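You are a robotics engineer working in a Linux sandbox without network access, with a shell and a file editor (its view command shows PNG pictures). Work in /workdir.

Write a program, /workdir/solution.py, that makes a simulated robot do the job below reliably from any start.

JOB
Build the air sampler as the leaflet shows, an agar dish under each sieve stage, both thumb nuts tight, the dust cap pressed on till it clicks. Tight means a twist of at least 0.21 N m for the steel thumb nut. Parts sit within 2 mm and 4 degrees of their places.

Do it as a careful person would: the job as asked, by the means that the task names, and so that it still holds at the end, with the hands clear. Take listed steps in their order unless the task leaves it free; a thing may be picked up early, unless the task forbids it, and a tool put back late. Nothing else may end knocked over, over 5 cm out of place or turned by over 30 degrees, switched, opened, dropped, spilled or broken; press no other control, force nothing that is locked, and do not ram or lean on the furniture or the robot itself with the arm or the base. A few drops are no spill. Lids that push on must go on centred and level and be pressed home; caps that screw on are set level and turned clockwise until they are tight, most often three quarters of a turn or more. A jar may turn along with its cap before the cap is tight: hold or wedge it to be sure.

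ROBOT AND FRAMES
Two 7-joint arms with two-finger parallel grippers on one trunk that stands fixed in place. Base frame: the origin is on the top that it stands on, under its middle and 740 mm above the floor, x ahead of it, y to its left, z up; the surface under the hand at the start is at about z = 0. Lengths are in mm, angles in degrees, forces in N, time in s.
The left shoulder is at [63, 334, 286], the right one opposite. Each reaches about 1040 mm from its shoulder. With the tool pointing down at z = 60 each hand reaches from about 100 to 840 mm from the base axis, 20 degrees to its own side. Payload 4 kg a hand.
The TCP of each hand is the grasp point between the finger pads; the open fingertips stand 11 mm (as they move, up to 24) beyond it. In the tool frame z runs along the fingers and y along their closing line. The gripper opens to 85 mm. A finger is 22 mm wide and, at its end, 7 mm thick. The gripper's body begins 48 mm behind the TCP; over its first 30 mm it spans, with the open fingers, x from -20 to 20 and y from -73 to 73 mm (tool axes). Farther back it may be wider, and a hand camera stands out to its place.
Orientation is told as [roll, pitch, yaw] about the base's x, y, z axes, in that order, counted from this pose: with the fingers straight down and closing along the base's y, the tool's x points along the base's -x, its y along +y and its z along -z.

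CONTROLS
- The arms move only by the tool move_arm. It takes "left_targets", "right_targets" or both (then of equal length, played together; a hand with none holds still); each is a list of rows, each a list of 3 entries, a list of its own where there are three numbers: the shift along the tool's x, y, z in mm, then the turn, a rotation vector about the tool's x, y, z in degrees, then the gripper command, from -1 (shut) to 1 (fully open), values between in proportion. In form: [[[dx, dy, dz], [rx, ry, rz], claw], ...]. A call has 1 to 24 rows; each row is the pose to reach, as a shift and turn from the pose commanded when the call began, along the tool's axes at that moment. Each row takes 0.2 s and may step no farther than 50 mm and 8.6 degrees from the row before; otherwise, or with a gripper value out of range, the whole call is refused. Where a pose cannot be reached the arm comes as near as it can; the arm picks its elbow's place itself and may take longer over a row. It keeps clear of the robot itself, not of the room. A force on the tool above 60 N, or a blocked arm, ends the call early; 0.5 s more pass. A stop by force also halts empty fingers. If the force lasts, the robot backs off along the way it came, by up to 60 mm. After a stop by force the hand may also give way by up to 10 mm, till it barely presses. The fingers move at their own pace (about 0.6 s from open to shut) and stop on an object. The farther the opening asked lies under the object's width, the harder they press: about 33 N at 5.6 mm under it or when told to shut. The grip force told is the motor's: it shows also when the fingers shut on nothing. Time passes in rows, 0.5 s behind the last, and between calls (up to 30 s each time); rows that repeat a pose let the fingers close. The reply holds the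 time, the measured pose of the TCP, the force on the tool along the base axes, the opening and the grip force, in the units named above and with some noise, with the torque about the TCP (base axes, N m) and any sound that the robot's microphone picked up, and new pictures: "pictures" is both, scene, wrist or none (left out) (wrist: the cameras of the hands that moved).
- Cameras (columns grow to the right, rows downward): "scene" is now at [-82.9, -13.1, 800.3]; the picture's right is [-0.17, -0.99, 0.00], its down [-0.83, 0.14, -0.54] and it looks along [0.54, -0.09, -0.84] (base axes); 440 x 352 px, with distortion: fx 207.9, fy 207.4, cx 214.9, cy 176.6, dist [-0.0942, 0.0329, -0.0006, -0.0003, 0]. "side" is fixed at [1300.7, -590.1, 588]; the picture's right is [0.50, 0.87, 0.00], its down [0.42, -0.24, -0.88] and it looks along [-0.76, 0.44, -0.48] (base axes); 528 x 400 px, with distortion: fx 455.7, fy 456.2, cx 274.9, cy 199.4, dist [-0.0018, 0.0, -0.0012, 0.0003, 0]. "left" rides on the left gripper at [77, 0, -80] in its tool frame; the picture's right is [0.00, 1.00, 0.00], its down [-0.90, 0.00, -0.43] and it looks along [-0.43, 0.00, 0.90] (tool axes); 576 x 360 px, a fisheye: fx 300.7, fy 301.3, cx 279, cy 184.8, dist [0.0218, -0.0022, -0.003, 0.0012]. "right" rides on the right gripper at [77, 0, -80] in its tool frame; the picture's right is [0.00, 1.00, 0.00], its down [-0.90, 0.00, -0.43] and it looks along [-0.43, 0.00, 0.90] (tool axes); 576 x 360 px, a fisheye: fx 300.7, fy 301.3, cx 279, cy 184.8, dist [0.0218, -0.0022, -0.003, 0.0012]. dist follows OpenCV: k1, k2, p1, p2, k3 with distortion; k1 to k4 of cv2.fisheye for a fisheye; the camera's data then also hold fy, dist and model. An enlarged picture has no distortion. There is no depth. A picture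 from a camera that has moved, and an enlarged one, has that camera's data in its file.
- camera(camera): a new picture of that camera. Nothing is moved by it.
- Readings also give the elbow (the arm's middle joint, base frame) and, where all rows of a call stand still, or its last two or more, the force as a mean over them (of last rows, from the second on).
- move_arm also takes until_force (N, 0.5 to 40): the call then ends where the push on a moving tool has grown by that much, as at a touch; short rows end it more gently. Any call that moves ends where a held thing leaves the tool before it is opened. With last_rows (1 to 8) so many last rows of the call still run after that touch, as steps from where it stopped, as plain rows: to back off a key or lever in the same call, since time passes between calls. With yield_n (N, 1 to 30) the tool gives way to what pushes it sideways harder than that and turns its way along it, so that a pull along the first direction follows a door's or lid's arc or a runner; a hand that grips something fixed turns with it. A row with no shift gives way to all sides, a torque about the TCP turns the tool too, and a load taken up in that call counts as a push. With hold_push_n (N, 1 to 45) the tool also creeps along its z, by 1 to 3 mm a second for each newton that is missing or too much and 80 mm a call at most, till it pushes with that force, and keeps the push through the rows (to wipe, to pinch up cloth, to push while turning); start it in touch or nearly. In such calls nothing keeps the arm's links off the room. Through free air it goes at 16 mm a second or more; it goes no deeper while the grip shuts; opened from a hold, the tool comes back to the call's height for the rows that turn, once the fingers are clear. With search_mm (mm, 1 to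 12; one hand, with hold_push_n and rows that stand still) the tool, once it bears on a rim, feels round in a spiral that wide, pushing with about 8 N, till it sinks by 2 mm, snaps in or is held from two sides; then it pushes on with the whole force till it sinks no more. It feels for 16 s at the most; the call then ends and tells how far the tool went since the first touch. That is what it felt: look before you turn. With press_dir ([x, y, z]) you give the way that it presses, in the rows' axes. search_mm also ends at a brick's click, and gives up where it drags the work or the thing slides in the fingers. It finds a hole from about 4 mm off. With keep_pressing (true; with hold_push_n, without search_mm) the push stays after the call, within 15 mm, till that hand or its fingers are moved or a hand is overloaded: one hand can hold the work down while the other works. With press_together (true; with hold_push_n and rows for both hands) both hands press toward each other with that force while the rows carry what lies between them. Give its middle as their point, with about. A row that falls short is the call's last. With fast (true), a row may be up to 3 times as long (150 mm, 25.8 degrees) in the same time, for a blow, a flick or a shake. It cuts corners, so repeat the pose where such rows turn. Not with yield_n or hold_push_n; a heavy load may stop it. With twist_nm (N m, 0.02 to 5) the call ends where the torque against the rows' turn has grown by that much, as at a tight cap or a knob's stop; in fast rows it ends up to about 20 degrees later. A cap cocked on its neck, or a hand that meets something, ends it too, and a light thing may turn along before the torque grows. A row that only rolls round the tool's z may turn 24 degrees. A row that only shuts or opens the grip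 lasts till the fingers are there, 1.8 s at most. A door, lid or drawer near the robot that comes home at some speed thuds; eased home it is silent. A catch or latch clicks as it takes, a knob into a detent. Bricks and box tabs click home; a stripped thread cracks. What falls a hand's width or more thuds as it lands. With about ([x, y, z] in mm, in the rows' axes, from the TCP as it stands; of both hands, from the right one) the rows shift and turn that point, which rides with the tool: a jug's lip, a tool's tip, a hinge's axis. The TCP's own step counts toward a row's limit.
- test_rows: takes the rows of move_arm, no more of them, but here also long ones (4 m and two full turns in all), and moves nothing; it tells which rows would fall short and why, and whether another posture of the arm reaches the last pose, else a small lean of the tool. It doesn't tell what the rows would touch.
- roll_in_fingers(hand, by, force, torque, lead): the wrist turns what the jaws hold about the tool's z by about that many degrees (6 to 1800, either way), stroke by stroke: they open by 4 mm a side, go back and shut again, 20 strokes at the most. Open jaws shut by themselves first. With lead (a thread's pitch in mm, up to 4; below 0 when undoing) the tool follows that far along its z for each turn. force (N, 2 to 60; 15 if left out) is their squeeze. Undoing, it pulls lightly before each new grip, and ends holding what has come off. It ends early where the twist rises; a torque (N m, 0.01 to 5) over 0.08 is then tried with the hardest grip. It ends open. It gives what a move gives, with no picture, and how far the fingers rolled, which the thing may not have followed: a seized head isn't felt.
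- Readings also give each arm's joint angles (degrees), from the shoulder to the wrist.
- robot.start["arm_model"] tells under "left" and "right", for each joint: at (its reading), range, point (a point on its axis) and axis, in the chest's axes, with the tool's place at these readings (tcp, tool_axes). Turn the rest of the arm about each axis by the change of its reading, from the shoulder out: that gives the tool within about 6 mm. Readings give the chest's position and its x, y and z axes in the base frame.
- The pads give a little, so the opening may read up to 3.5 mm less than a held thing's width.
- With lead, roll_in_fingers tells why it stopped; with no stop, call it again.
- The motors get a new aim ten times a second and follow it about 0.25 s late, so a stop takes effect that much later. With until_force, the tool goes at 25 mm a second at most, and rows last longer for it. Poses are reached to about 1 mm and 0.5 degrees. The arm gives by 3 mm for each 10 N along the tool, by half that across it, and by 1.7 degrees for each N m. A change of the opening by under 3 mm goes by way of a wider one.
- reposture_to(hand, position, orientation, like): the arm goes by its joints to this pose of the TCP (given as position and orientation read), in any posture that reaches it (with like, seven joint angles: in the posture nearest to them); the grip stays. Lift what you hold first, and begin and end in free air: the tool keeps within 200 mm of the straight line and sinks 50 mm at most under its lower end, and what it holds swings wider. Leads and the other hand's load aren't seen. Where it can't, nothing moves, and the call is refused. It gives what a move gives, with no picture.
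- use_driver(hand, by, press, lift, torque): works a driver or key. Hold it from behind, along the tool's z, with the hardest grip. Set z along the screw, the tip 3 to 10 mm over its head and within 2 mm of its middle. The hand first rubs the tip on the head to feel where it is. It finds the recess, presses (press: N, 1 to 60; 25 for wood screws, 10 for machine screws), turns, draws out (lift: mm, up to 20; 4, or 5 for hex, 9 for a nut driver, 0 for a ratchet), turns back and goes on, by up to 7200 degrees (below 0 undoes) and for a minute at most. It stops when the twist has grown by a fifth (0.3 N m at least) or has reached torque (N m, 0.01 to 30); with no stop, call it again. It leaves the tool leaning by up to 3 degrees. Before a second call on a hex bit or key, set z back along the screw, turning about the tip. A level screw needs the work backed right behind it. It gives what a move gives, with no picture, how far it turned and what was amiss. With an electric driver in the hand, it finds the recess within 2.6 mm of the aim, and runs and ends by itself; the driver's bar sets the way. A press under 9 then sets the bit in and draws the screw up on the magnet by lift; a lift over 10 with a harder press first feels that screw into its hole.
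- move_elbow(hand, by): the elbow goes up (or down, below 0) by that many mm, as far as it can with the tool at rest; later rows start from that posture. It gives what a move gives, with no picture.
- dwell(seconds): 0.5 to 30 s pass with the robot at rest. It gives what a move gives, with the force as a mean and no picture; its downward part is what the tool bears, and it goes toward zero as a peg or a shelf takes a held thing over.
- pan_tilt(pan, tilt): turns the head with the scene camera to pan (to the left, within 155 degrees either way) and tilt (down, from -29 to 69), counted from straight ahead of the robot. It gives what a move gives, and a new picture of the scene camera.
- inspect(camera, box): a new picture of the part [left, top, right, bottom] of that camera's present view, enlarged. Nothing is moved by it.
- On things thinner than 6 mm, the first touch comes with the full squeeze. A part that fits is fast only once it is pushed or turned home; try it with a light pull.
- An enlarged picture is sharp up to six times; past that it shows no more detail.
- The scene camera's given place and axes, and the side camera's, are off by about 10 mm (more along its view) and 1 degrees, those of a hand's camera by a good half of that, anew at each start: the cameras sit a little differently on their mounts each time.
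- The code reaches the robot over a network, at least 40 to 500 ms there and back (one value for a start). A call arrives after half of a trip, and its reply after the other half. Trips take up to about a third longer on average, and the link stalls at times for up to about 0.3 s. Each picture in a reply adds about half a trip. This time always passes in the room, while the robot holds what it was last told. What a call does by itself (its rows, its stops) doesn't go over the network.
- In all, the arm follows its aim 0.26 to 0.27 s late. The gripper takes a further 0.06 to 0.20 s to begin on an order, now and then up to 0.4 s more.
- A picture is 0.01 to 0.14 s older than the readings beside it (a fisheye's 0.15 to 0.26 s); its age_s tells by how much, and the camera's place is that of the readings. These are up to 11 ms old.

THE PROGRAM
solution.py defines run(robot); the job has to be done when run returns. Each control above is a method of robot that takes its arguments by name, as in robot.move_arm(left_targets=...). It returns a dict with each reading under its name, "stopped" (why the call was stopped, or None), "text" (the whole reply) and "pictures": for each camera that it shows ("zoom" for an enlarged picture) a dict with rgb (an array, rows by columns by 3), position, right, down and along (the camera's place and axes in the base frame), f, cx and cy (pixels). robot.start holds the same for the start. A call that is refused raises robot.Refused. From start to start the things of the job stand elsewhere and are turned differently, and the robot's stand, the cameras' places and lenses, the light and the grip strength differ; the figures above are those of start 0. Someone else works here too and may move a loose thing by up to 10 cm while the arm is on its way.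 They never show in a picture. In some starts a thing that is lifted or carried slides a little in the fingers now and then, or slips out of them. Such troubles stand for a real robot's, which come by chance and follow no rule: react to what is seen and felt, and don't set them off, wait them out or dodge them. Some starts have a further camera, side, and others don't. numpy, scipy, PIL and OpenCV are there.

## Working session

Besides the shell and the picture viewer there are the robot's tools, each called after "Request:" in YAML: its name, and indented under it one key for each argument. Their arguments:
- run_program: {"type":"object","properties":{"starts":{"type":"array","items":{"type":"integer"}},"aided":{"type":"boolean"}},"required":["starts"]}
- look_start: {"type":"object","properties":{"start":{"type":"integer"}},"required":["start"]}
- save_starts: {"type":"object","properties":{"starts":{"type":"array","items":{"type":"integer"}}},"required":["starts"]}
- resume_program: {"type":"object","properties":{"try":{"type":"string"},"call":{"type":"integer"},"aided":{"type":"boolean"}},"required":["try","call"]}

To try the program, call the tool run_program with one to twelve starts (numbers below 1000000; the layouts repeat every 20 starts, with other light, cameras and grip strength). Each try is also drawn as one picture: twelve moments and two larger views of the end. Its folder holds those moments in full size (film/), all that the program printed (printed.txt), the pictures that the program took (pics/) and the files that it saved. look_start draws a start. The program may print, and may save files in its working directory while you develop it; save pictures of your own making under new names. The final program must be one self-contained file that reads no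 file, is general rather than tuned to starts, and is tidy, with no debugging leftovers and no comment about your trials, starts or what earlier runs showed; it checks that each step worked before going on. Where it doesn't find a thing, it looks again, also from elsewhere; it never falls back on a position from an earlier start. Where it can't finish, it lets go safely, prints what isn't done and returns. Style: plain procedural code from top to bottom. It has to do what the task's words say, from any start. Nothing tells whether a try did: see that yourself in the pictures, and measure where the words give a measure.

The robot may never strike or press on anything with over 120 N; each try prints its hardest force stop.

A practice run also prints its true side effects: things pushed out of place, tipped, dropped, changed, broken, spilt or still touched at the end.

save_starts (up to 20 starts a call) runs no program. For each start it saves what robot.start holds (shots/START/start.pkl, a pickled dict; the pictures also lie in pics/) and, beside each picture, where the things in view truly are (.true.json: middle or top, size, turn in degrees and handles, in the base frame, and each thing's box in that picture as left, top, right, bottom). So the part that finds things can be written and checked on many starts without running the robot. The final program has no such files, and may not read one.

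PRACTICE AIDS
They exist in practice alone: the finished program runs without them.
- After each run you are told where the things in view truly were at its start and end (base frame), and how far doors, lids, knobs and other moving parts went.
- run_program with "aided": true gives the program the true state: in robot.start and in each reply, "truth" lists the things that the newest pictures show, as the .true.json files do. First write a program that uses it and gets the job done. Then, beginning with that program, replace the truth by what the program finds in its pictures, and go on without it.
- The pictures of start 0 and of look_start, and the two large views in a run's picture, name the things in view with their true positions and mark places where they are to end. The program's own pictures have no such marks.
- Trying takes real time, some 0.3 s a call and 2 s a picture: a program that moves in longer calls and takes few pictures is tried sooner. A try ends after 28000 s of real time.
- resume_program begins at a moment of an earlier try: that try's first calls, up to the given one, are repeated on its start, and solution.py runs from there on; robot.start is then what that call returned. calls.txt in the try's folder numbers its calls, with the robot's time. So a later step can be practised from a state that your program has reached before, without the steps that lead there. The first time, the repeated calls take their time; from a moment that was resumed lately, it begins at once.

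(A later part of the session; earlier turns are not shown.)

View /workdir/dev/a.png

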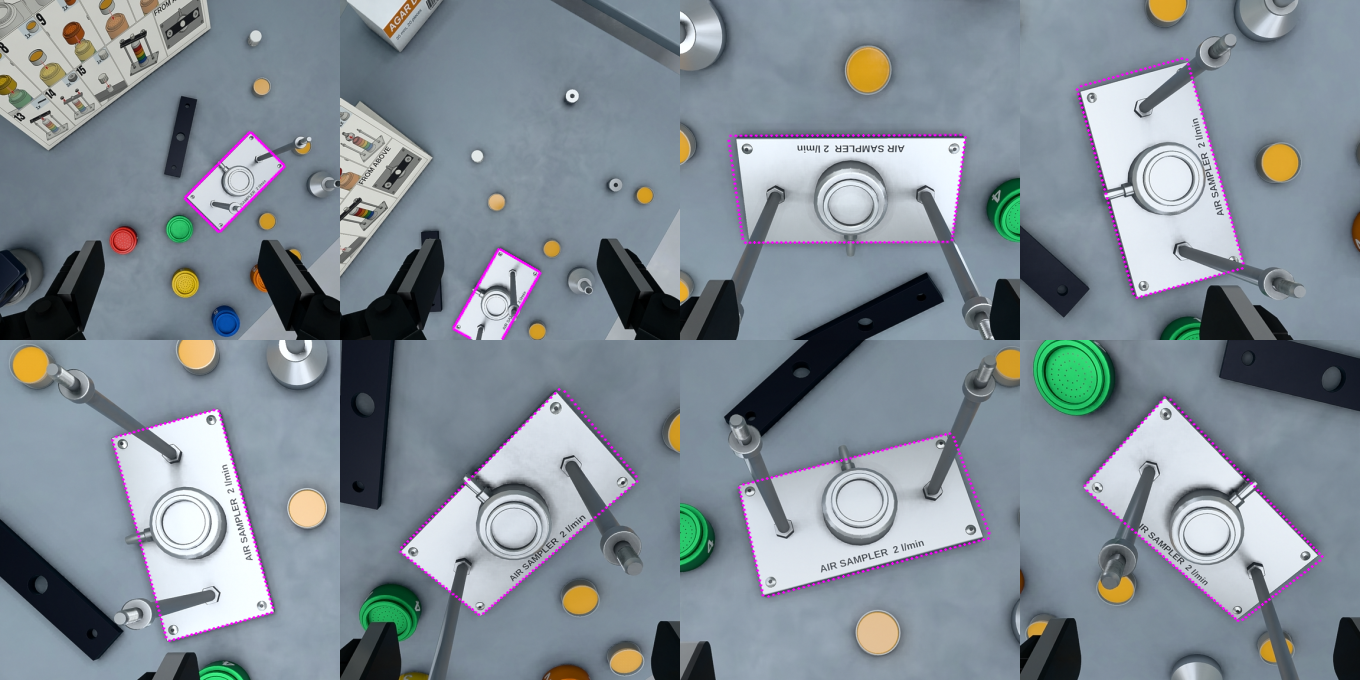

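```bash
cd /workdir/dev; ls; ls src tmp; wc -l src/*; cat src/10_head.py src/20_geom.py
```

```text
__pycache__
a.png
build.sh
e_det.py
e_leaf.py
ev.sh
fake.py
grip.py
hooks.py
lm.py
m_left.png
m_right.png
m_scene.png
m_side.png
meas.py
meas2.py
meas3.py
meas4.py
mm.py
mont.py
ov.py
rect.py
sh.sh
sol.py
src
t_1.py
t_2.py
t_3.py
t_4.py
t_5.py
t_6.py
t_survey.py
tmp
top.py
tr.py
x004.npy
x004b.npy
xlib.py
src:
10_head.py
20_geom.py
30_move.py
40_see.py
50_stock.py
60_handle.py
70_build.py
90_run.py

tmp:
ba.py
cp.py
dbg.py
e1.py
e2.py
e3.py
e4.py
e5.py
e6.py
e7.py
e8.py
names.py
q1.py
q2.py
q3.py
show1.py
show2.py
src_v1
views.pkl
   93 src/10_head.py
  224 src/20_geom.py
  244 src/30_move.py
  357 src/40_see.py
  216 src/50_stock.py
  180 src/60_handle.py
  210 src/70_build.py
   58 src/90_run.py
 1582 total
"""Builds the air sampler: dishes and sieve stages, inlet cone, yoke, thumb nuts, dust cap.

Lengths are in mm and angles in degrees. A pose of a hand is [x, y, z, heading, lean]: the TCP,
the compass direction of the hand's camera, and how far the fingers lean out in that direction.
A place of a thing is [x, y, z, yaw, tip_x, tip_y]: the middle of its underside, its turn about
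the vertical, and how far it is tipped about the base's x and y.
"""
from types import SimpleNamespace

import cv2
import numpy as np
from scipy.optimize import least_squares
from scipy.spatial import Delaunay
from scipy.spatial.transform import Rotation

HANDS = ("left", "right")
SIDE = {"left": 1, "right": -1}
SHOULDER = {"left": np.array([60.0, 330.0, 286.0]), "right": np.array([60.0, -330.0, 286.0])}
UPPER_ARM, FOREARM, WRIST_TO_TCP = 420.8, 314.3, 309.4
TOOL_DOWN = np.diag([-1.0, 1.0, -1.0])
CAMERA_IN_TOOL = np.array([77.0, 0.0, -80.0])
CAMERA_PITCH = 25.5
LOOK_BACK = 115.0
UP = np.array([0.0, 0.0, 1.0, 0.0, 0.0])
ALONG_X, ALONG_Y, ALONG_Z, ABOUT_Z, ABOUT_X, ABOUT_Y = np.eye(6)

# The steps of the leaflet, from the base upward.
COLOURS = ("blue", "green", "yellow", "orange", "red")
STEPS = [name for colour in COLOURS for name in ("dish", colour)] + ["cone", "yoke", "nut", "nut", "cap"]

# The sampler's base: its plate, the seat of the first stage, and the two tie rods.
PLATE_HALF, PLATE_TOP = (95.0, 50.0), 8.0
SEAT_Z, SPIGOT, STAGE_PITCH = 30.0, 5.0, 21.0
ROD_OFFSET, COLLAR_Z, NUT_Z, STUD_Z = 65.0, 165.5, 175.5, 184.0
THREAD_PITCH, NUT_TORQUE = 1.25, 0.32

# Per kind of part: outer radius, height, width between the pads, height of the fingertips above
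# its underside when it is fitted, half of its straight length, and the least support that shows it.
KINDS = {
    "dish": SimpleNamespace(radius=17.5, height=13.0, width=35.0, grip=6.5, half_length=0.0, least=0.55),
    "stage": SimpleNamespace(radius=27.0, height=26.0, width=54.0, grip=4.0, half_length=0.0, least=0.42),
    "cone": SimpleNamespace(radius=27.0, height=56.0, width=16.0, grip=33.0, half_length=0.0, least=0.45),
    "yoke": SimpleNamespace(radius=17.0, height=10.0, width=34.0, grip=1.8, half_length=82.0, least=0.45),
    "nut": SimpleNamespace(radius=14.0, height=15.0, width=28.0, grip=3.0, half_length=0.0, least=0.55),
    "cap": SimpleNamespace(radius=12.0, height=16.0, width=23.5, grip=3.0, half_length=0.0, least=0.5),
}

# Round things in section, from the axis outward: each corner's radius, height, and how clearly it shows.
PROFILES = {
    "dish": [(15.8, 10, 0), (16.4, 9.2, 1), (16.47, 12.8, 1), (17.5, 12.8, 1), (17.47, 0.4, 1)],
    "stage": [(18.06, 21, 0.5), (18.06, 25, 1), (19, 26, 1), (21.8, 26, 1), (22.8, 25, 1), (22.8, 21, 0.5),
              (26.2, 21, 0), (26.7, 20.5, 1), (26.7, 0, 1)],
    "seat": [(18.06, 30, 0.5), (18.06, 33.9, 1), (19, 35, 1), (21.9, 35.1, 1), (22.9, 34.1, 1), (22.9, 30, 0.5),
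             (27.7, 30.2, 1), (30.8, 26.8, 1), (30.8, 8, 0.5)],
    "cone": [(5.4, 40, 0), (5.4, 55, 1), (5.9, 56, 1), (7, 56, 1), (7.95, 55, 1), (8, 30, 0.5), (13.95, 30, 1),
             (26.85, 12, 1), (26.8, 0, 1)],
    "cap": [(11, 16, 1), (11.8, 14.8, 1), (11.75, 0.2, 1)],
    "nut": [(4.4, 8, 0), (4.4, 14.7, 1), (5, 14.8, 1), (12.96, 14.9, 1), (13.85, 14, 0), (13.85, 0, 0)],
}
# Oblong things as half length, half width and height, and the circles by which round ones are sought.
OBLONGS = {"yoke": (82.0, 17.0, 10.0), "base": (94.45, 49.45, 7.0)}
TOP_RINGS = {
    "dish": [(16.5, 13.0), (17.5, 13.0)],
    "stage": [(18.1, 25.0), (19.0, 26.0), (21.8, 26.0), (22.8, 25.0), (26.5, 21.0)],
    "cone": [(14.0, 30.0), (5.5, 56.0), (7.5, 56.0)],
    "nut": [(13.2, 15.0), (4.5, 15.0)],
    "cap": [(11.4, 16.0)],
}

STAGE_HUES = {"blue": 215.0, "green": 140.0, "yellow": 52.0, "orange": 27.0, "red": 2.0}
# The coloured drawings on the leaflet: colour, and place along and up its leaning sheet.
LEAFLET_SPOTS = (("blue", -33, 228), ("green", 101, 228), ("yellow", -168, 139), ("orange", -33, 140), ("red", 102, 140))
LEAFLET_SLOPE = 63.0
BENCH_TINT = np.array([0.92, 1.0, 1.05])
FAINT_EDGE = 5.0
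EDGE_ERROR = 0.2
CLEAR_SUPPORT = 0.45

S = SimpleNamespace()


class Setback(Exception):
    """A step went wrong in a way that allows another attempt."""


class Blocked(Setback):
    """No clear way was found, and nothing has moved."""


class Lost(Setback):
    """The held part has left the fingers."""


# ---------------------------------------------------------------- geometry and arm model

def wrap(angle):
    return (np.asarray(angle) + 180.0) % 360.0 - 180.0


def compass(angle):
    """Level unit vectors in the given directions."""
    angle = np.radians(angle)
    return np.stack([np.cos(angle), np.sin(angle), np.zeros_like(angle)], -1)


def bearing(vector):
    return np.degrees(np.arctan2(vector[..., 1], vector[..., 0]))


def rotation(vector):
    return cv2.Rodrigues(np.radians(np.array(vector, float)))[0]


def turn_between(axes, other):
    """The rotation vector, along the first axes, that turns them into the other."""
    return Rotation.from_matrix(axes.T @ other).as_rotvec(degrees=True)


def place_at(x, y, z=0.0, yaw=0.0):
    return np.array([x, y, z, yaw, 0.0, 0.0])


def place_axes(place):
    return rotation([place[4], place[5], 0.0]) @ rotation([0.0, 0.0, place[3]])


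def tool_axes(pose):
    """The tool's x, y and z as columns, for one pose or for many."""
    out, lean = compass(pose[..., 3]), np.radians(pose[..., 4:5])
    x = out * np.cos(lean) + UP[:3] * np.sin(lean)
    z = out * np.sin(lean) - UP[:3] * np.cos(lean)
    return np.stack([x, np.cross(z, x), z], -1)


def fingertip(opening):
    """How far the fingertips stand beyond the TCP: they swing forward as they close."""
    return np.sqrt(57.5 ** 2 - (opening / 2 - 5.5) ** 2) - 33.0


def posture(hand, poses):
    """The elbow-up posture for each pose, and whether it keeps away from the arm's limits."""
    axes = tool_axes(poses)
    x, z = axes[..., 0], axes[..., 2]
    reach = poses[..., :3] - WRIST_TO_TCP * z - SHOULDER[hand]
    radius, span = np.hypot(reach[..., 0], reach[..., 1]), np.linalg.norm(reach, axis=-1)
    bend = np.arccos(np.clip((span ** 2 - UPPER_ARM ** 2 - FOREARM ** 2) / (2 * UPPER_ARM * FOREARM), -1, 1))
    lift = np.arctan2(radius, reach[..., 2]) - np.arctan2(FOREARM * np.sin(bend), UPPER_ARM + FOREARM * np.cos(bend))
    swing = bearing(reach)
    out, across = compass(swing), compass(swing + 90)
    forearm = out * np.sin(lift + bend)[..., None] + UP[:3] * np.cos(lift + bend)[..., None]
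    under = np.cross(across, forearm)
    z_under, z_across = (z * under).sum(-1), (z * across).sum(-1)
    sign = np.where(z_under < 0, -1.0, 1.0)
    roll = np.arctan2(sign * z_across, sign * z_under)
    flex = sign * np.degrees(np.arccos(np.clip((z * forearm).sum(-1), -1, 1)))
    hinge = across * np.cos(roll)[..., None] - under * np.sin(roll)[..., None]
    twist = np.degrees(np.arctan2((x * hinge).sum(-1), (x * np.cross(z, hinge)).sum(-1)))
    in_plane = np.abs(z_across) < 0.2
    turned = np.abs(np.where(in_plane, wrap(poses[..., 3] - swing), twist))
    slack = np.min([(radius - 90) / 20, (span - 250) / 8, (731 - span) / 4, (116 - np.abs(flex)) / 8,
                    (168 - turned) / 13, (160 - np.abs(swing)) / 10,
                    np.maximum((0.28 - np.abs(z_across)) / 0.1, z_under / 0.15)], axis=0)
    mirror = -SIDE[hand]
    joints = np.stack([mirror * swing, np.degrees(lift), 0 * swing, np.degrees(bend),
                       -mirror * np.degrees(roll), flex, mirror * twist], -1)
    elbow = SHOULDER[hand] + UPPER_ARM * (out * np.sin(lift)[..., None] + UP[:3] * np.cos(lift)[..., None])
    return SimpleNamespace(good=slack > 1, passable=slack > 0, joints=joints, elbow=elbow,
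                           wrist=reach + SHOULDER[hand], span=span, turned=turned)


def to_polar(hand, pose):
    """A pose as the wrist's radius and swing about the shoulder, height, relative heading and lean."""
    reach = pose[:3] - WRIST_TO_TCP * tool_axes(pose)[:, 2] - SHOULDER[hand]
    swing = bearing(reach)
    return np.array([np.hypot(reach[0], reach[1]), swing, pose[2], wrap(pose[3] - swing), pose[4]])


def from_polar(hand, polar):
    heading, lean = polar[..., 1] + polar[..., 3], polar[..., 4]
    flat = (SHOULDER[hand] + polar[..., :1] * compass(polar[..., 1])
            + WRIST_TO_TCP * np.sin(np.radians(lean))[..., None] * compass(heading))
    return np.stack([flat[..., 0], flat[..., 1], polar[..., 2], heading, lean], -1)


# ---------------------------------------------------------------- obstacles

def lattice(low, high, step=12.0):
    """Spheres of radius 0 that fill a box."""
    ticks = [np.linspace(a, b, int(np.ceil(abs(b - a) / step)) + 1) for a, b in zip(low, high)]
    return np.stack(np.meshgrid(*ticks, [0.0]), -1).reshape(-1, 4)


def hand_spheres(opening):
    """The hand as spheres [x, y, z, radius] in the tool frame."""
    half, tip = opening / 2, fingertip(opening)
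    finger = [lattice((-11, half, tip), (11, half + 7, tip)),
              lattice((-11, half, tip - 30), (11, half + 14, tip - 6))]
    for share in np.linspace(0, 1, 5):
        z, outer = (1 - share) * (tip - 39) - share * 92, (1 - share) * (half + 31) + share * 68
        finger += [lattice((-15, outer, z), (15, outer, z), 15), lattice((-20, outer - 30, z), (20, outer - 15, z), 20)]
    finger = np.vstack(finger)
    wrist = [[0, 0, -110, 40], [0, 0, -135, 41]] + [[0, 0, z, 48] for z in np.linspace(-170, -WRIST_TO_TCP, 5)]
    return np.vstack([finger, finger * [1, -1, 1, 1], wrist,
                      lattice((-20, -22, -48), (20, 22, -48), 15),
                      lattice((-54, -15, -120), (-34, 15, -80), 20),
                      lattice((60, -14, -120), (98, 14, -80), 20),
                      lattice((36, -46, -165), (78, 46, -143), 22)])


def load_spheres(held):
    """The held part's underside as spheres in the tool frame."""
    kind = KINDS[held.part.kind]
    if kind.half_length:
        rim = lattice((-kind.half_length, -kind.radius, 0), (kind.half_length, kind.radius, 0))[:, :3]
    else:
        rim = np.vstack([kind.radius * compass(np.arange(0, 360, 22.5)), [[0, 0, 0]]])
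    return np.c_[held.origin + rim @ held.axes.T, np.zeros(len(rim))]


def column(centre, radius, top, bottom=-50.0):
    """An upright obstacle: x, y, yaw, half length, half width, rounding, bottom, top."""
    return [centre[0], centre[1], 0.0, 0.0, 0.0, radius, bottom, top]


def block(centre, yaw, half_length, half_width, top, bottom=-50.0):
    return [centre[0], centre[1], yaw, half_length, half_width, 0.0, bottom, top]


def rod_places():
    return [S.base[:3] + sign * ROD_OFFSET * compass(S.base[3]) for sign in (1, -1)]


def part_obstacles(part):
    kind, place = KINDS[part.kind], part.place
    if kind.half_length:
        return [block(place, place[3], kind.half_length, kind.radius, place[2] + kind.height)]
    if part.kind == "cone":
        return [column(place, radius, place[2] + top) for radius, top in ((27, 20), (21, 30), (8, 56))]
    return [column(place, kind.radius, place[2] + kind.height)]


def leaflet_obstacles():
    back = compass(S.leaflet[3] + 90)
    return [block(S.leaflet[:3] + back * (depth + 200) / 2, S.leaflet[3], 225, (215 - depth) / 2, 2 * depth + 30)
            for depth in range(0, 135, 15)]


def outer_side_open(hand):
    """The leaflet has its back to the wall; the arm on that side must not swing outward."""
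    return S.leaflet is not None and SIDE[hand] * compass(S.leaflet[3] + 90)[1] < 0.5


def rest_pose(hand):
    swing = SIDE[hand] * (50.0 if outer_side_open(hand) else -14.0)
    return from_polar(hand, np.array([290.0, swing, 420.0, 0.0, 0.0]))


def obstacles(hand, skip=(), other_parked=False):
    """All that is known to stand in this hand's way, but for the parts to skip."""
    found = [column((0, 0), 54, 48), block((-27, 0), 0, 95, 28, 102), column((-85, 0), 80, 900, 720)]
    found += [column((-10 - 0.13 * (z - 50), 0), 28, z + 100, z) for z in range(100, 800, 100)]
    for other in HANDS:
        found += [column(SHOULDER[other], 49, 200), column(SHOULDER[other], 75, 345, 200)]
        if not outer_side_open(other):
            found.append(block((0, SIDE[other] * 900), 0, 2000, 495, 2000))
        if other != hand:
            pose = rest_pose(other) if other_parked else S.aim[other]
            arm = posture(other, pose)
            found.append(column(pose, 100, pose[2] + 350, pose[2] - 30))
            links = np.vstack([np.linspace(SHOULDER[other], arm.elbow, 6), np.linspace(arm.elbow, arm.wrist, 5)])
            found += [column(point, 65, point[2] + 65, point[2] - 65) for point in links]
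    if S.leaflet is None:
        return np.array(found + [block((0, 0), 0, 2000, 2000, 280)])
    found += leaflet_obstacles()
    if S.base is None:
        return np.array(found + [block((0, 0), 0, 2000, 2000, STUD_Z + 20)])
    found += [block(S.base, S.base[3], *PLATE_HALF, PLATE_TOP + 3), column(S.base, 32, SEAT_Z),
              column(S.base, 23, SEAT_Z + SPIGOT), block(S.base, S.base[3], 6, 56, 24)]
    for rod in rod_places():
        found += [column(rod, 8, COLLAR_Z), column(rod, 4, STUD_Z)]
    for part in S.parts:
        if not any(part is other for other in skip):
            found += part_obstacles(part)
    return np.array(found)


def distances(points, things):
    """Signed distances of points (rows) from obstacles (columns)."""
    things = things.astype(np.float32)
    points = points.astype(np.float32)
    cos, sin = np.cos(np.radians(things[:, 2])), np.sin(np.radians(things[:, 2]))
    dx, dy, z = points[:, :1] - things[:, 0], points[:, 1:2] - things[:, 1], points[:, 2:3]
    along = np.maximum(np.abs(dx * cos + dy * sin) - things[:, 3], 0)
    across = np.maximum(np.abs(dy * cos - dx * sin) - things[:, 4], 0)
    level = np.sqrt(along ** 2 + across ** 2) - things[:, 5]
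    upright = np.maximum(z - things[:, 7], things[:, 6] - z)
    return np.maximum(level, upright)


def clearance(hand, poses, opening, things, held=None):
    """For each pose, the least gap (up to 40 mm) between the arm with its load and the obstacles."""
    spheres = hand_spheres(opening)
    if held is not None:
        spheres = np.vstack([spheres, load_spheres(held)])
    arm = posture(hand, poses)
    shares = np.linspace(0.15, 0.75, 4)[:, None]
    radii = np.r_[spheres[:, 3], np.full(len(shares), 55.0)]
    behind_fingers = np.r_[spheres[:, 2] < -45, np.ones(len(shares), bool)]
    gaps = np.empty(len(poses))
    for i, (pose, axes) in enumerate(zip(poses, tool_axes(poses))):
        points = np.vstack([pose[:3] + spheres[:, :3] @ axes.T, arm.wrist[i] + shares * (arm.elbow[i] - arm.wrist[i])])
        near = things[distances(np.vstack([pose[:3] - 70 * axes[:, 2], arm.wrist[i], points[-2]]), things).min(0) < 175]
        gap = (distances(points, near) - radii[:, None]).min() if len(near) else 40.0
        gaps[i] = min(40.0, gap, (points[:, 2] - radii)[behind_fingers].min())
    return gaps
```

```bash
cd /workdir/dev; cat src/30_move.py
```

```text
# ---------------------------------------------------------------- moving

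def note(reply):
    S.reading.update({key: value for key, value in reply.items() if key != "pictures"})
    S.clicked = S.clicked or any(sound in str(reply.get("heard")) for sound in ("snap", "click"))
    return reply


def measured(hand):
    """The TCP and the tool's axes as last read."""
    turn = Rotation.from_euler("xyz", S.reading[hand + "_orientation"], degrees=True)
    return np.array(S.reading[hand + "_position"], float), turn.as_matrix() @ TOOL_DOWN


def measured_pose(hand):
    position, axes = measured(hand)
    heading = bearing(axes[:, 1]) + 90
    lean = np.degrees(np.arctan2(axes[:, 2] @ compass(heading), -axes[2, 2]))
    return np.r_[position, heading, lean]


def take_aim_from_reading(hand):
    """After a stop the commanded pose is unknown: the measured one stands in for it."""
    S.aim[hand], S.aim_axes[hand], S.rests[hand] = measured_pose(hand), measured(hand)[1], 1


def trim_aim(hand):
    """The arm comes to rest a little beside its commanded pose, so one reading only nudges the estimate of it."""
    S.rests[hand] = min(S.rests[hand] + 1, 5)
    position, axes = measured(hand)
    S.aim[hand][:3] += (position - S.aim[hand][:3]) / S.rests[hand]
    S.aim_axes[hand] = S.aim_axes[hand] @ rotation(turn_between(S.aim_axes[hand], axes) / S.rests[hand])


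def hold_as_placed(hand, part, place):
    position, axes = measured(hand)
    S.held[hand] = SimpleNamespace(part=part, origin=(place[:3] - position) @ axes, axes=axes.T @ place_axes(place))


def held_place(hand):
    held, (position, axes) = S.held[hand], measured(hand)
    turned = axes @ held.axes
    upright = turned[:, 2]
    return np.r_[position + axes @ held.origin, bearing(turned[:, 0]), np.degrees(np.arcsin([-upright[1], upright[0]]))]


def check_hold(hand, reply, way):
    """Should the held part have left the fingers, notes where: some rows back on the way that the hand came."""
    if S.held[hand] is None:
        return
    part = S.held[hand].part
    if "left the tool" in (reply["stopped"] or "") or reply[hand + "_gripper_width"] < KINDS[part.kind].width - 5:
        way = np.array(way)[:, :3] - measured(hand)[0]
        part.place = held_place(hand) + np.r_[way[max(np.linalg.norm(way, axis=1).argmin() - 3, 0)], 0.0, 0.0, 0.0]
        S.held[hand], S.stray = None, part
        raise Lost(f"the {part.name} has slipped out of the fingers")


def follow(hand, poses, opening=None, **options):
    """Plays the poses as rows. Gives the last reply; a stop leaves the remaining rows out."""
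    if opening is not None:
        S.opening[hand] = float(np.clip(opening, 0, 85))
    poses, way, claw = list(poses), [S.aim[hand], *poses], S.opening[hand] / 42.5 - 1
    while True:
        rows, origin, axes = [], S.aim[hand][:3], S.aim_axes[hand]
        while poses and len(rows) < 24:
            turn = turn_between(axes, tool_axes(poses[0]))
            if np.linalg.norm(turn) > 160:
                break
            S.aim[hand] = np.array(poses.pop(0))
            rows.append([(axes.T @ (S.aim[hand][:3] - origin)).tolist(), turn.tolist(), claw])
        S.aim_axes[hand] = tool_axes(S.aim[hand])
        reply = note(S.robot.move_arm(**{hand + "_targets": rows}, **options))
        if reply["stopped"]:
            take_aim_from_reading(hand)
        check_hold(hand, reply, way)
        if reply["stopped"] or not poses:
            return reply


def paced(curve, speed=45.0):
    """Rows along a finely sampled curve of poses, easing in and out."""
    steps = np.diff(curve, axis=0)
    effort = np.maximum(np.linalg.norm(steps[:, :3], axis=1) / speed, np.hypot(steps[:, 3], steps[:, 4]) / 7.8)
    length = np.r_[0, np.cumsum(effort + 1e-9)]
    pace = np.ones(int(np.ceil(length[-1])) + 1)
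    pace[[0, -1]] = 0.5
    marks = np.cumsum(pace) / pace.sum() * length[-1]
    return np.stack([np.interp(marks, length, values) for values in curve.T], -1)


def line(start, end, speed=45.0):
    end = np.r_[end[:3], start[3] + wrap(end[3] - start[3]), end[4]]
    return paced(np.linspace(start, end, 2), speed)


def sweep(hand, poses, opening=None):
    """Plays poses that are expected to touch nothing, and comes to rest."""
    reply = follow(hand, list(poses) + [poses[-1]], opening)
    if reply["stopped"]:
        raise Setback(f"the {hand} arm was stopped: {reply['stopped']}")
    if np.linalg.norm(measured(hand)[0] - poses[-1][:3]) > 6:
        take_aim_from_reading(hand)
        raise Setback(f"the {hand} hand fell short of its goal")
    trim_aim(hand)


def glide(hand, pose, opening=None, speed=45.0):
    sweep(hand, line(S.aim[hand], pose, speed), opening)


def settle(hand, pose, within=0.5):
    """Goes to a pose exactly. The joints stick, and a dwindling circle round the pose frees them."""
    glide(hand, pose, speed=10.0)
    circle = np.c_[np.linspace(2.2, 0, 13)[:, None] * compass(np.arange(13) * 90.0), np.zeros((13, 2))]
    for _ in range(4):
        if np.linalg.norm(measured(hand)[0][:2] - pose[:2]) < within:
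            break
        sweep(hand, pose + circle)


def feel_along(hand, pose, force, speed=5.0):
    """Straight to a pose, ending early at a touch. Tells whether it touched."""
    speed = max(speed, np.linalg.norm(pose[:3] - S.aim[hand][:3]) / 22)
    return bool(follow(hand, line(S.aim[hand], pose, speed), until_force=force)["stopped"])


def set_fingers(hand, opening):
    return follow(hand, [S.aim[hand]] * 3, opening)


def routes(hand, goal):
    """Ways to the goal that rise, swing about the shoulder and sink; the short, low ones first."""
    start, end = to_polar(hand, S.aim[hand]), to_polar(hand, goal)
    floor = max(start[2], end[2])
    heights = [floor] + [z for z in (110, 150, 200, 240, 280, 330, 390) if abs(z - floor) > 15 and z > min(start[2], end[2])]
    options = []
    for height in heights:
        first, last = np.r_[start[:2], height, start[3:]], np.r_[end[:2], height, end[3:]]
        vias = [[], [np.r_[first[:3], last[3:]]], [np.r_[last[:3], first[3:]]],
                [np.r_[first[:3], 0, first[4]], np.r_[last[:3], 0, last[4]]]]
        for radius in (170, 270, 420, 560):
            vias.append([np.r_[radius, (first[1:] + last[1:]) / 2]])
            for heading in (first[3], last[3], 0.0):
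                vias.append([np.r_[radius, first[1:3], heading, first[4]], np.r_[radius, last[1:3], heading, last[4]]])
        for via in vias:
            corners = [start, first, *via, last, end]
            legs = [paced(from_polar(hand, np.linspace(a, b, 16)))
                    for a, b in zip(corners, corners[1:]) if np.abs(a - b).max() > 1e-6]
            path = np.vstack(legs + [goal])
            options.append((len(path) + 0.04 * height + 60 * (height < floor), path))
    return [path for _, path in sorted(options, key=lambda option: option[0])]


def plan_route(hand, goal, opening, skip=()):
    things, held = obstacles(hand, skip), S.held[hand]
    ends = np.array([S.aim[hand], goal])
    end_gaps = clearance(hand, ends, opening, things, held)
    for path in routes(hand, goal):
        from_ends = np.linalg.norm(path[:, None, :2] - ends[:, :2], axis=2)
        turned = np.abs(wrap(path[:, None, 3] - ends[:, 3]))
        wanted = np.minimum(22.0, (end_gaps - 3 + 0.1 * from_ends + 0.2 * turned).min(1))
        if not (posture(hand, path).passable | (from_ends[:, 0] + turned[:, 0] < 20)).all():
            continue
        between = (path[1:] + path[:-1]) / 2
        between[:, 3] = path[:-1, 3] + wrap(np.diff(path[:, 3])) / 2
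        checks = [(path[::3], wanted[::3]), (path, wanted), (between, np.minimum(wanted[1:], wanted[:-1]))]
        if all((clearance(hand, poses, opening, things, held) >= least).all() for poses, least in checks):
            return path
    return None


def reposture(hand, pose):
    """Goes to a pose by the joints, with the elbow up."""
    orientation = Rotation.from_matrix(tool_axes(pose) @ TOOL_DOWN).as_euler("xyz", degrees=True)
    reply = note(S.robot.reposture_to(hand=hand, position=pose[:3].tolist(), orientation=orientation.tolist(),
                                      like=posture(hand, pose).joints.tolist()))
    S.aim[hand], S.aim_axes[hand], S.rests[hand] = np.array(pose), tool_axes(pose), 5
    if reply["stopped"]:
        take_aim_from_reading(hand)
        raise Setback(f"the {hand} arm was stopped: {reply['stopped']}")


def raise_elbow(hand):
    """The arm lets its elbow drift sideways; the planning counts on it being up."""
    wanted = posture(hand, S.aim[hand]).elbow
    if np.linalg.norm(wanted - S.reading[hand + "_elbow"]) > 110:
        note(S.robot.move_elbow(hand=hand, by=float(max(wanted[2] - S.reading[hand + "_elbow"][2], 10.0))))


def travel(hand, goal, opening=None, skip=()):
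    """Takes the hand to a pose round all that is known to be in the way."""
    if opening is None:
        opening = S.opening[hand]
    held = S.held[hand]
    width = KINDS[held.part.kind].width if held else max(opening, S.opening[hand])
    path = plan_route(hand, goal, width, skip)
    if path is None:
        raise Blocked(f"no clear way for the {hand} hand")
    sweep(hand, path, opening)
    raise_elbow(hand)


def park(hand):
    if np.linalg.norm(S.aim[hand][:3] - rest_pose(hand)[:3]) > 5:
        travel(hand, rest_pose(hand))


def viewpoints(hand, target, ranges, leans=(-15, 0, 12, 25, 40, 55)):
    """Poses that have the target near the middle of the hand camera's picture."""
    grid = np.stack(np.meshgrid(np.arange(0.0, 360, 15), leans, ranges), -1).reshape(-1, 3)
    poses = np.c_[np.zeros((len(grid), 3)), grid[:, :2]]
    slant = np.radians(grid[:, 1:2] - CAMERA_PITCH + 4)
    sight = compass(grid[:, 0]) * np.sin(slant) - UP[:3] * np.cos(slant)
    poses[:, :3] = target[:3] - grid[:, 2:] * sight - tool_axes(poses) @ CAMERA_IN_TOOL
    arm = posture(hand, poses)
    keep = arm.good & (arm.turned < 135) & (np.abs(arm.joints[:, 5]) < 100)
    return poses[keep], np.degrees(np.abs(slant[keep, 0])), grid[keep, 2]


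def go_and_view(hand, target, ranges, wish=None):
    """Moves to a clear viewpoint of the target, steep and near by unless a wish says otherwise."""
    poses, slants, spans = viewpoints(hand, target, ranges)
    if not len(poses):
        return False
    here = to_polar(hand, S.aim[hand])
    turns = np.array([abs(to_polar(hand, pose)[3] - here[3]) for pose in poses])
    costs = slants + 0.08 * spans + 0.1 * turns + 0.03 * np.linalg.norm(poses[:, :3] - S.aim[hand][:3], axis=1)
    if wish is not None:
        costs = wish(poses, spans)
    things, tries = obstacles(hand), 0
    for pose in poses[np.argsort(costs)]:
        if clearance(hand, pose[None], 85.0, things)[0] < 24:
            continue
        try:
            travel(hand, pose, 85.0)
            return True
        except Setback:
            tries += 1
            if tries == 4:
                break
    return False
```

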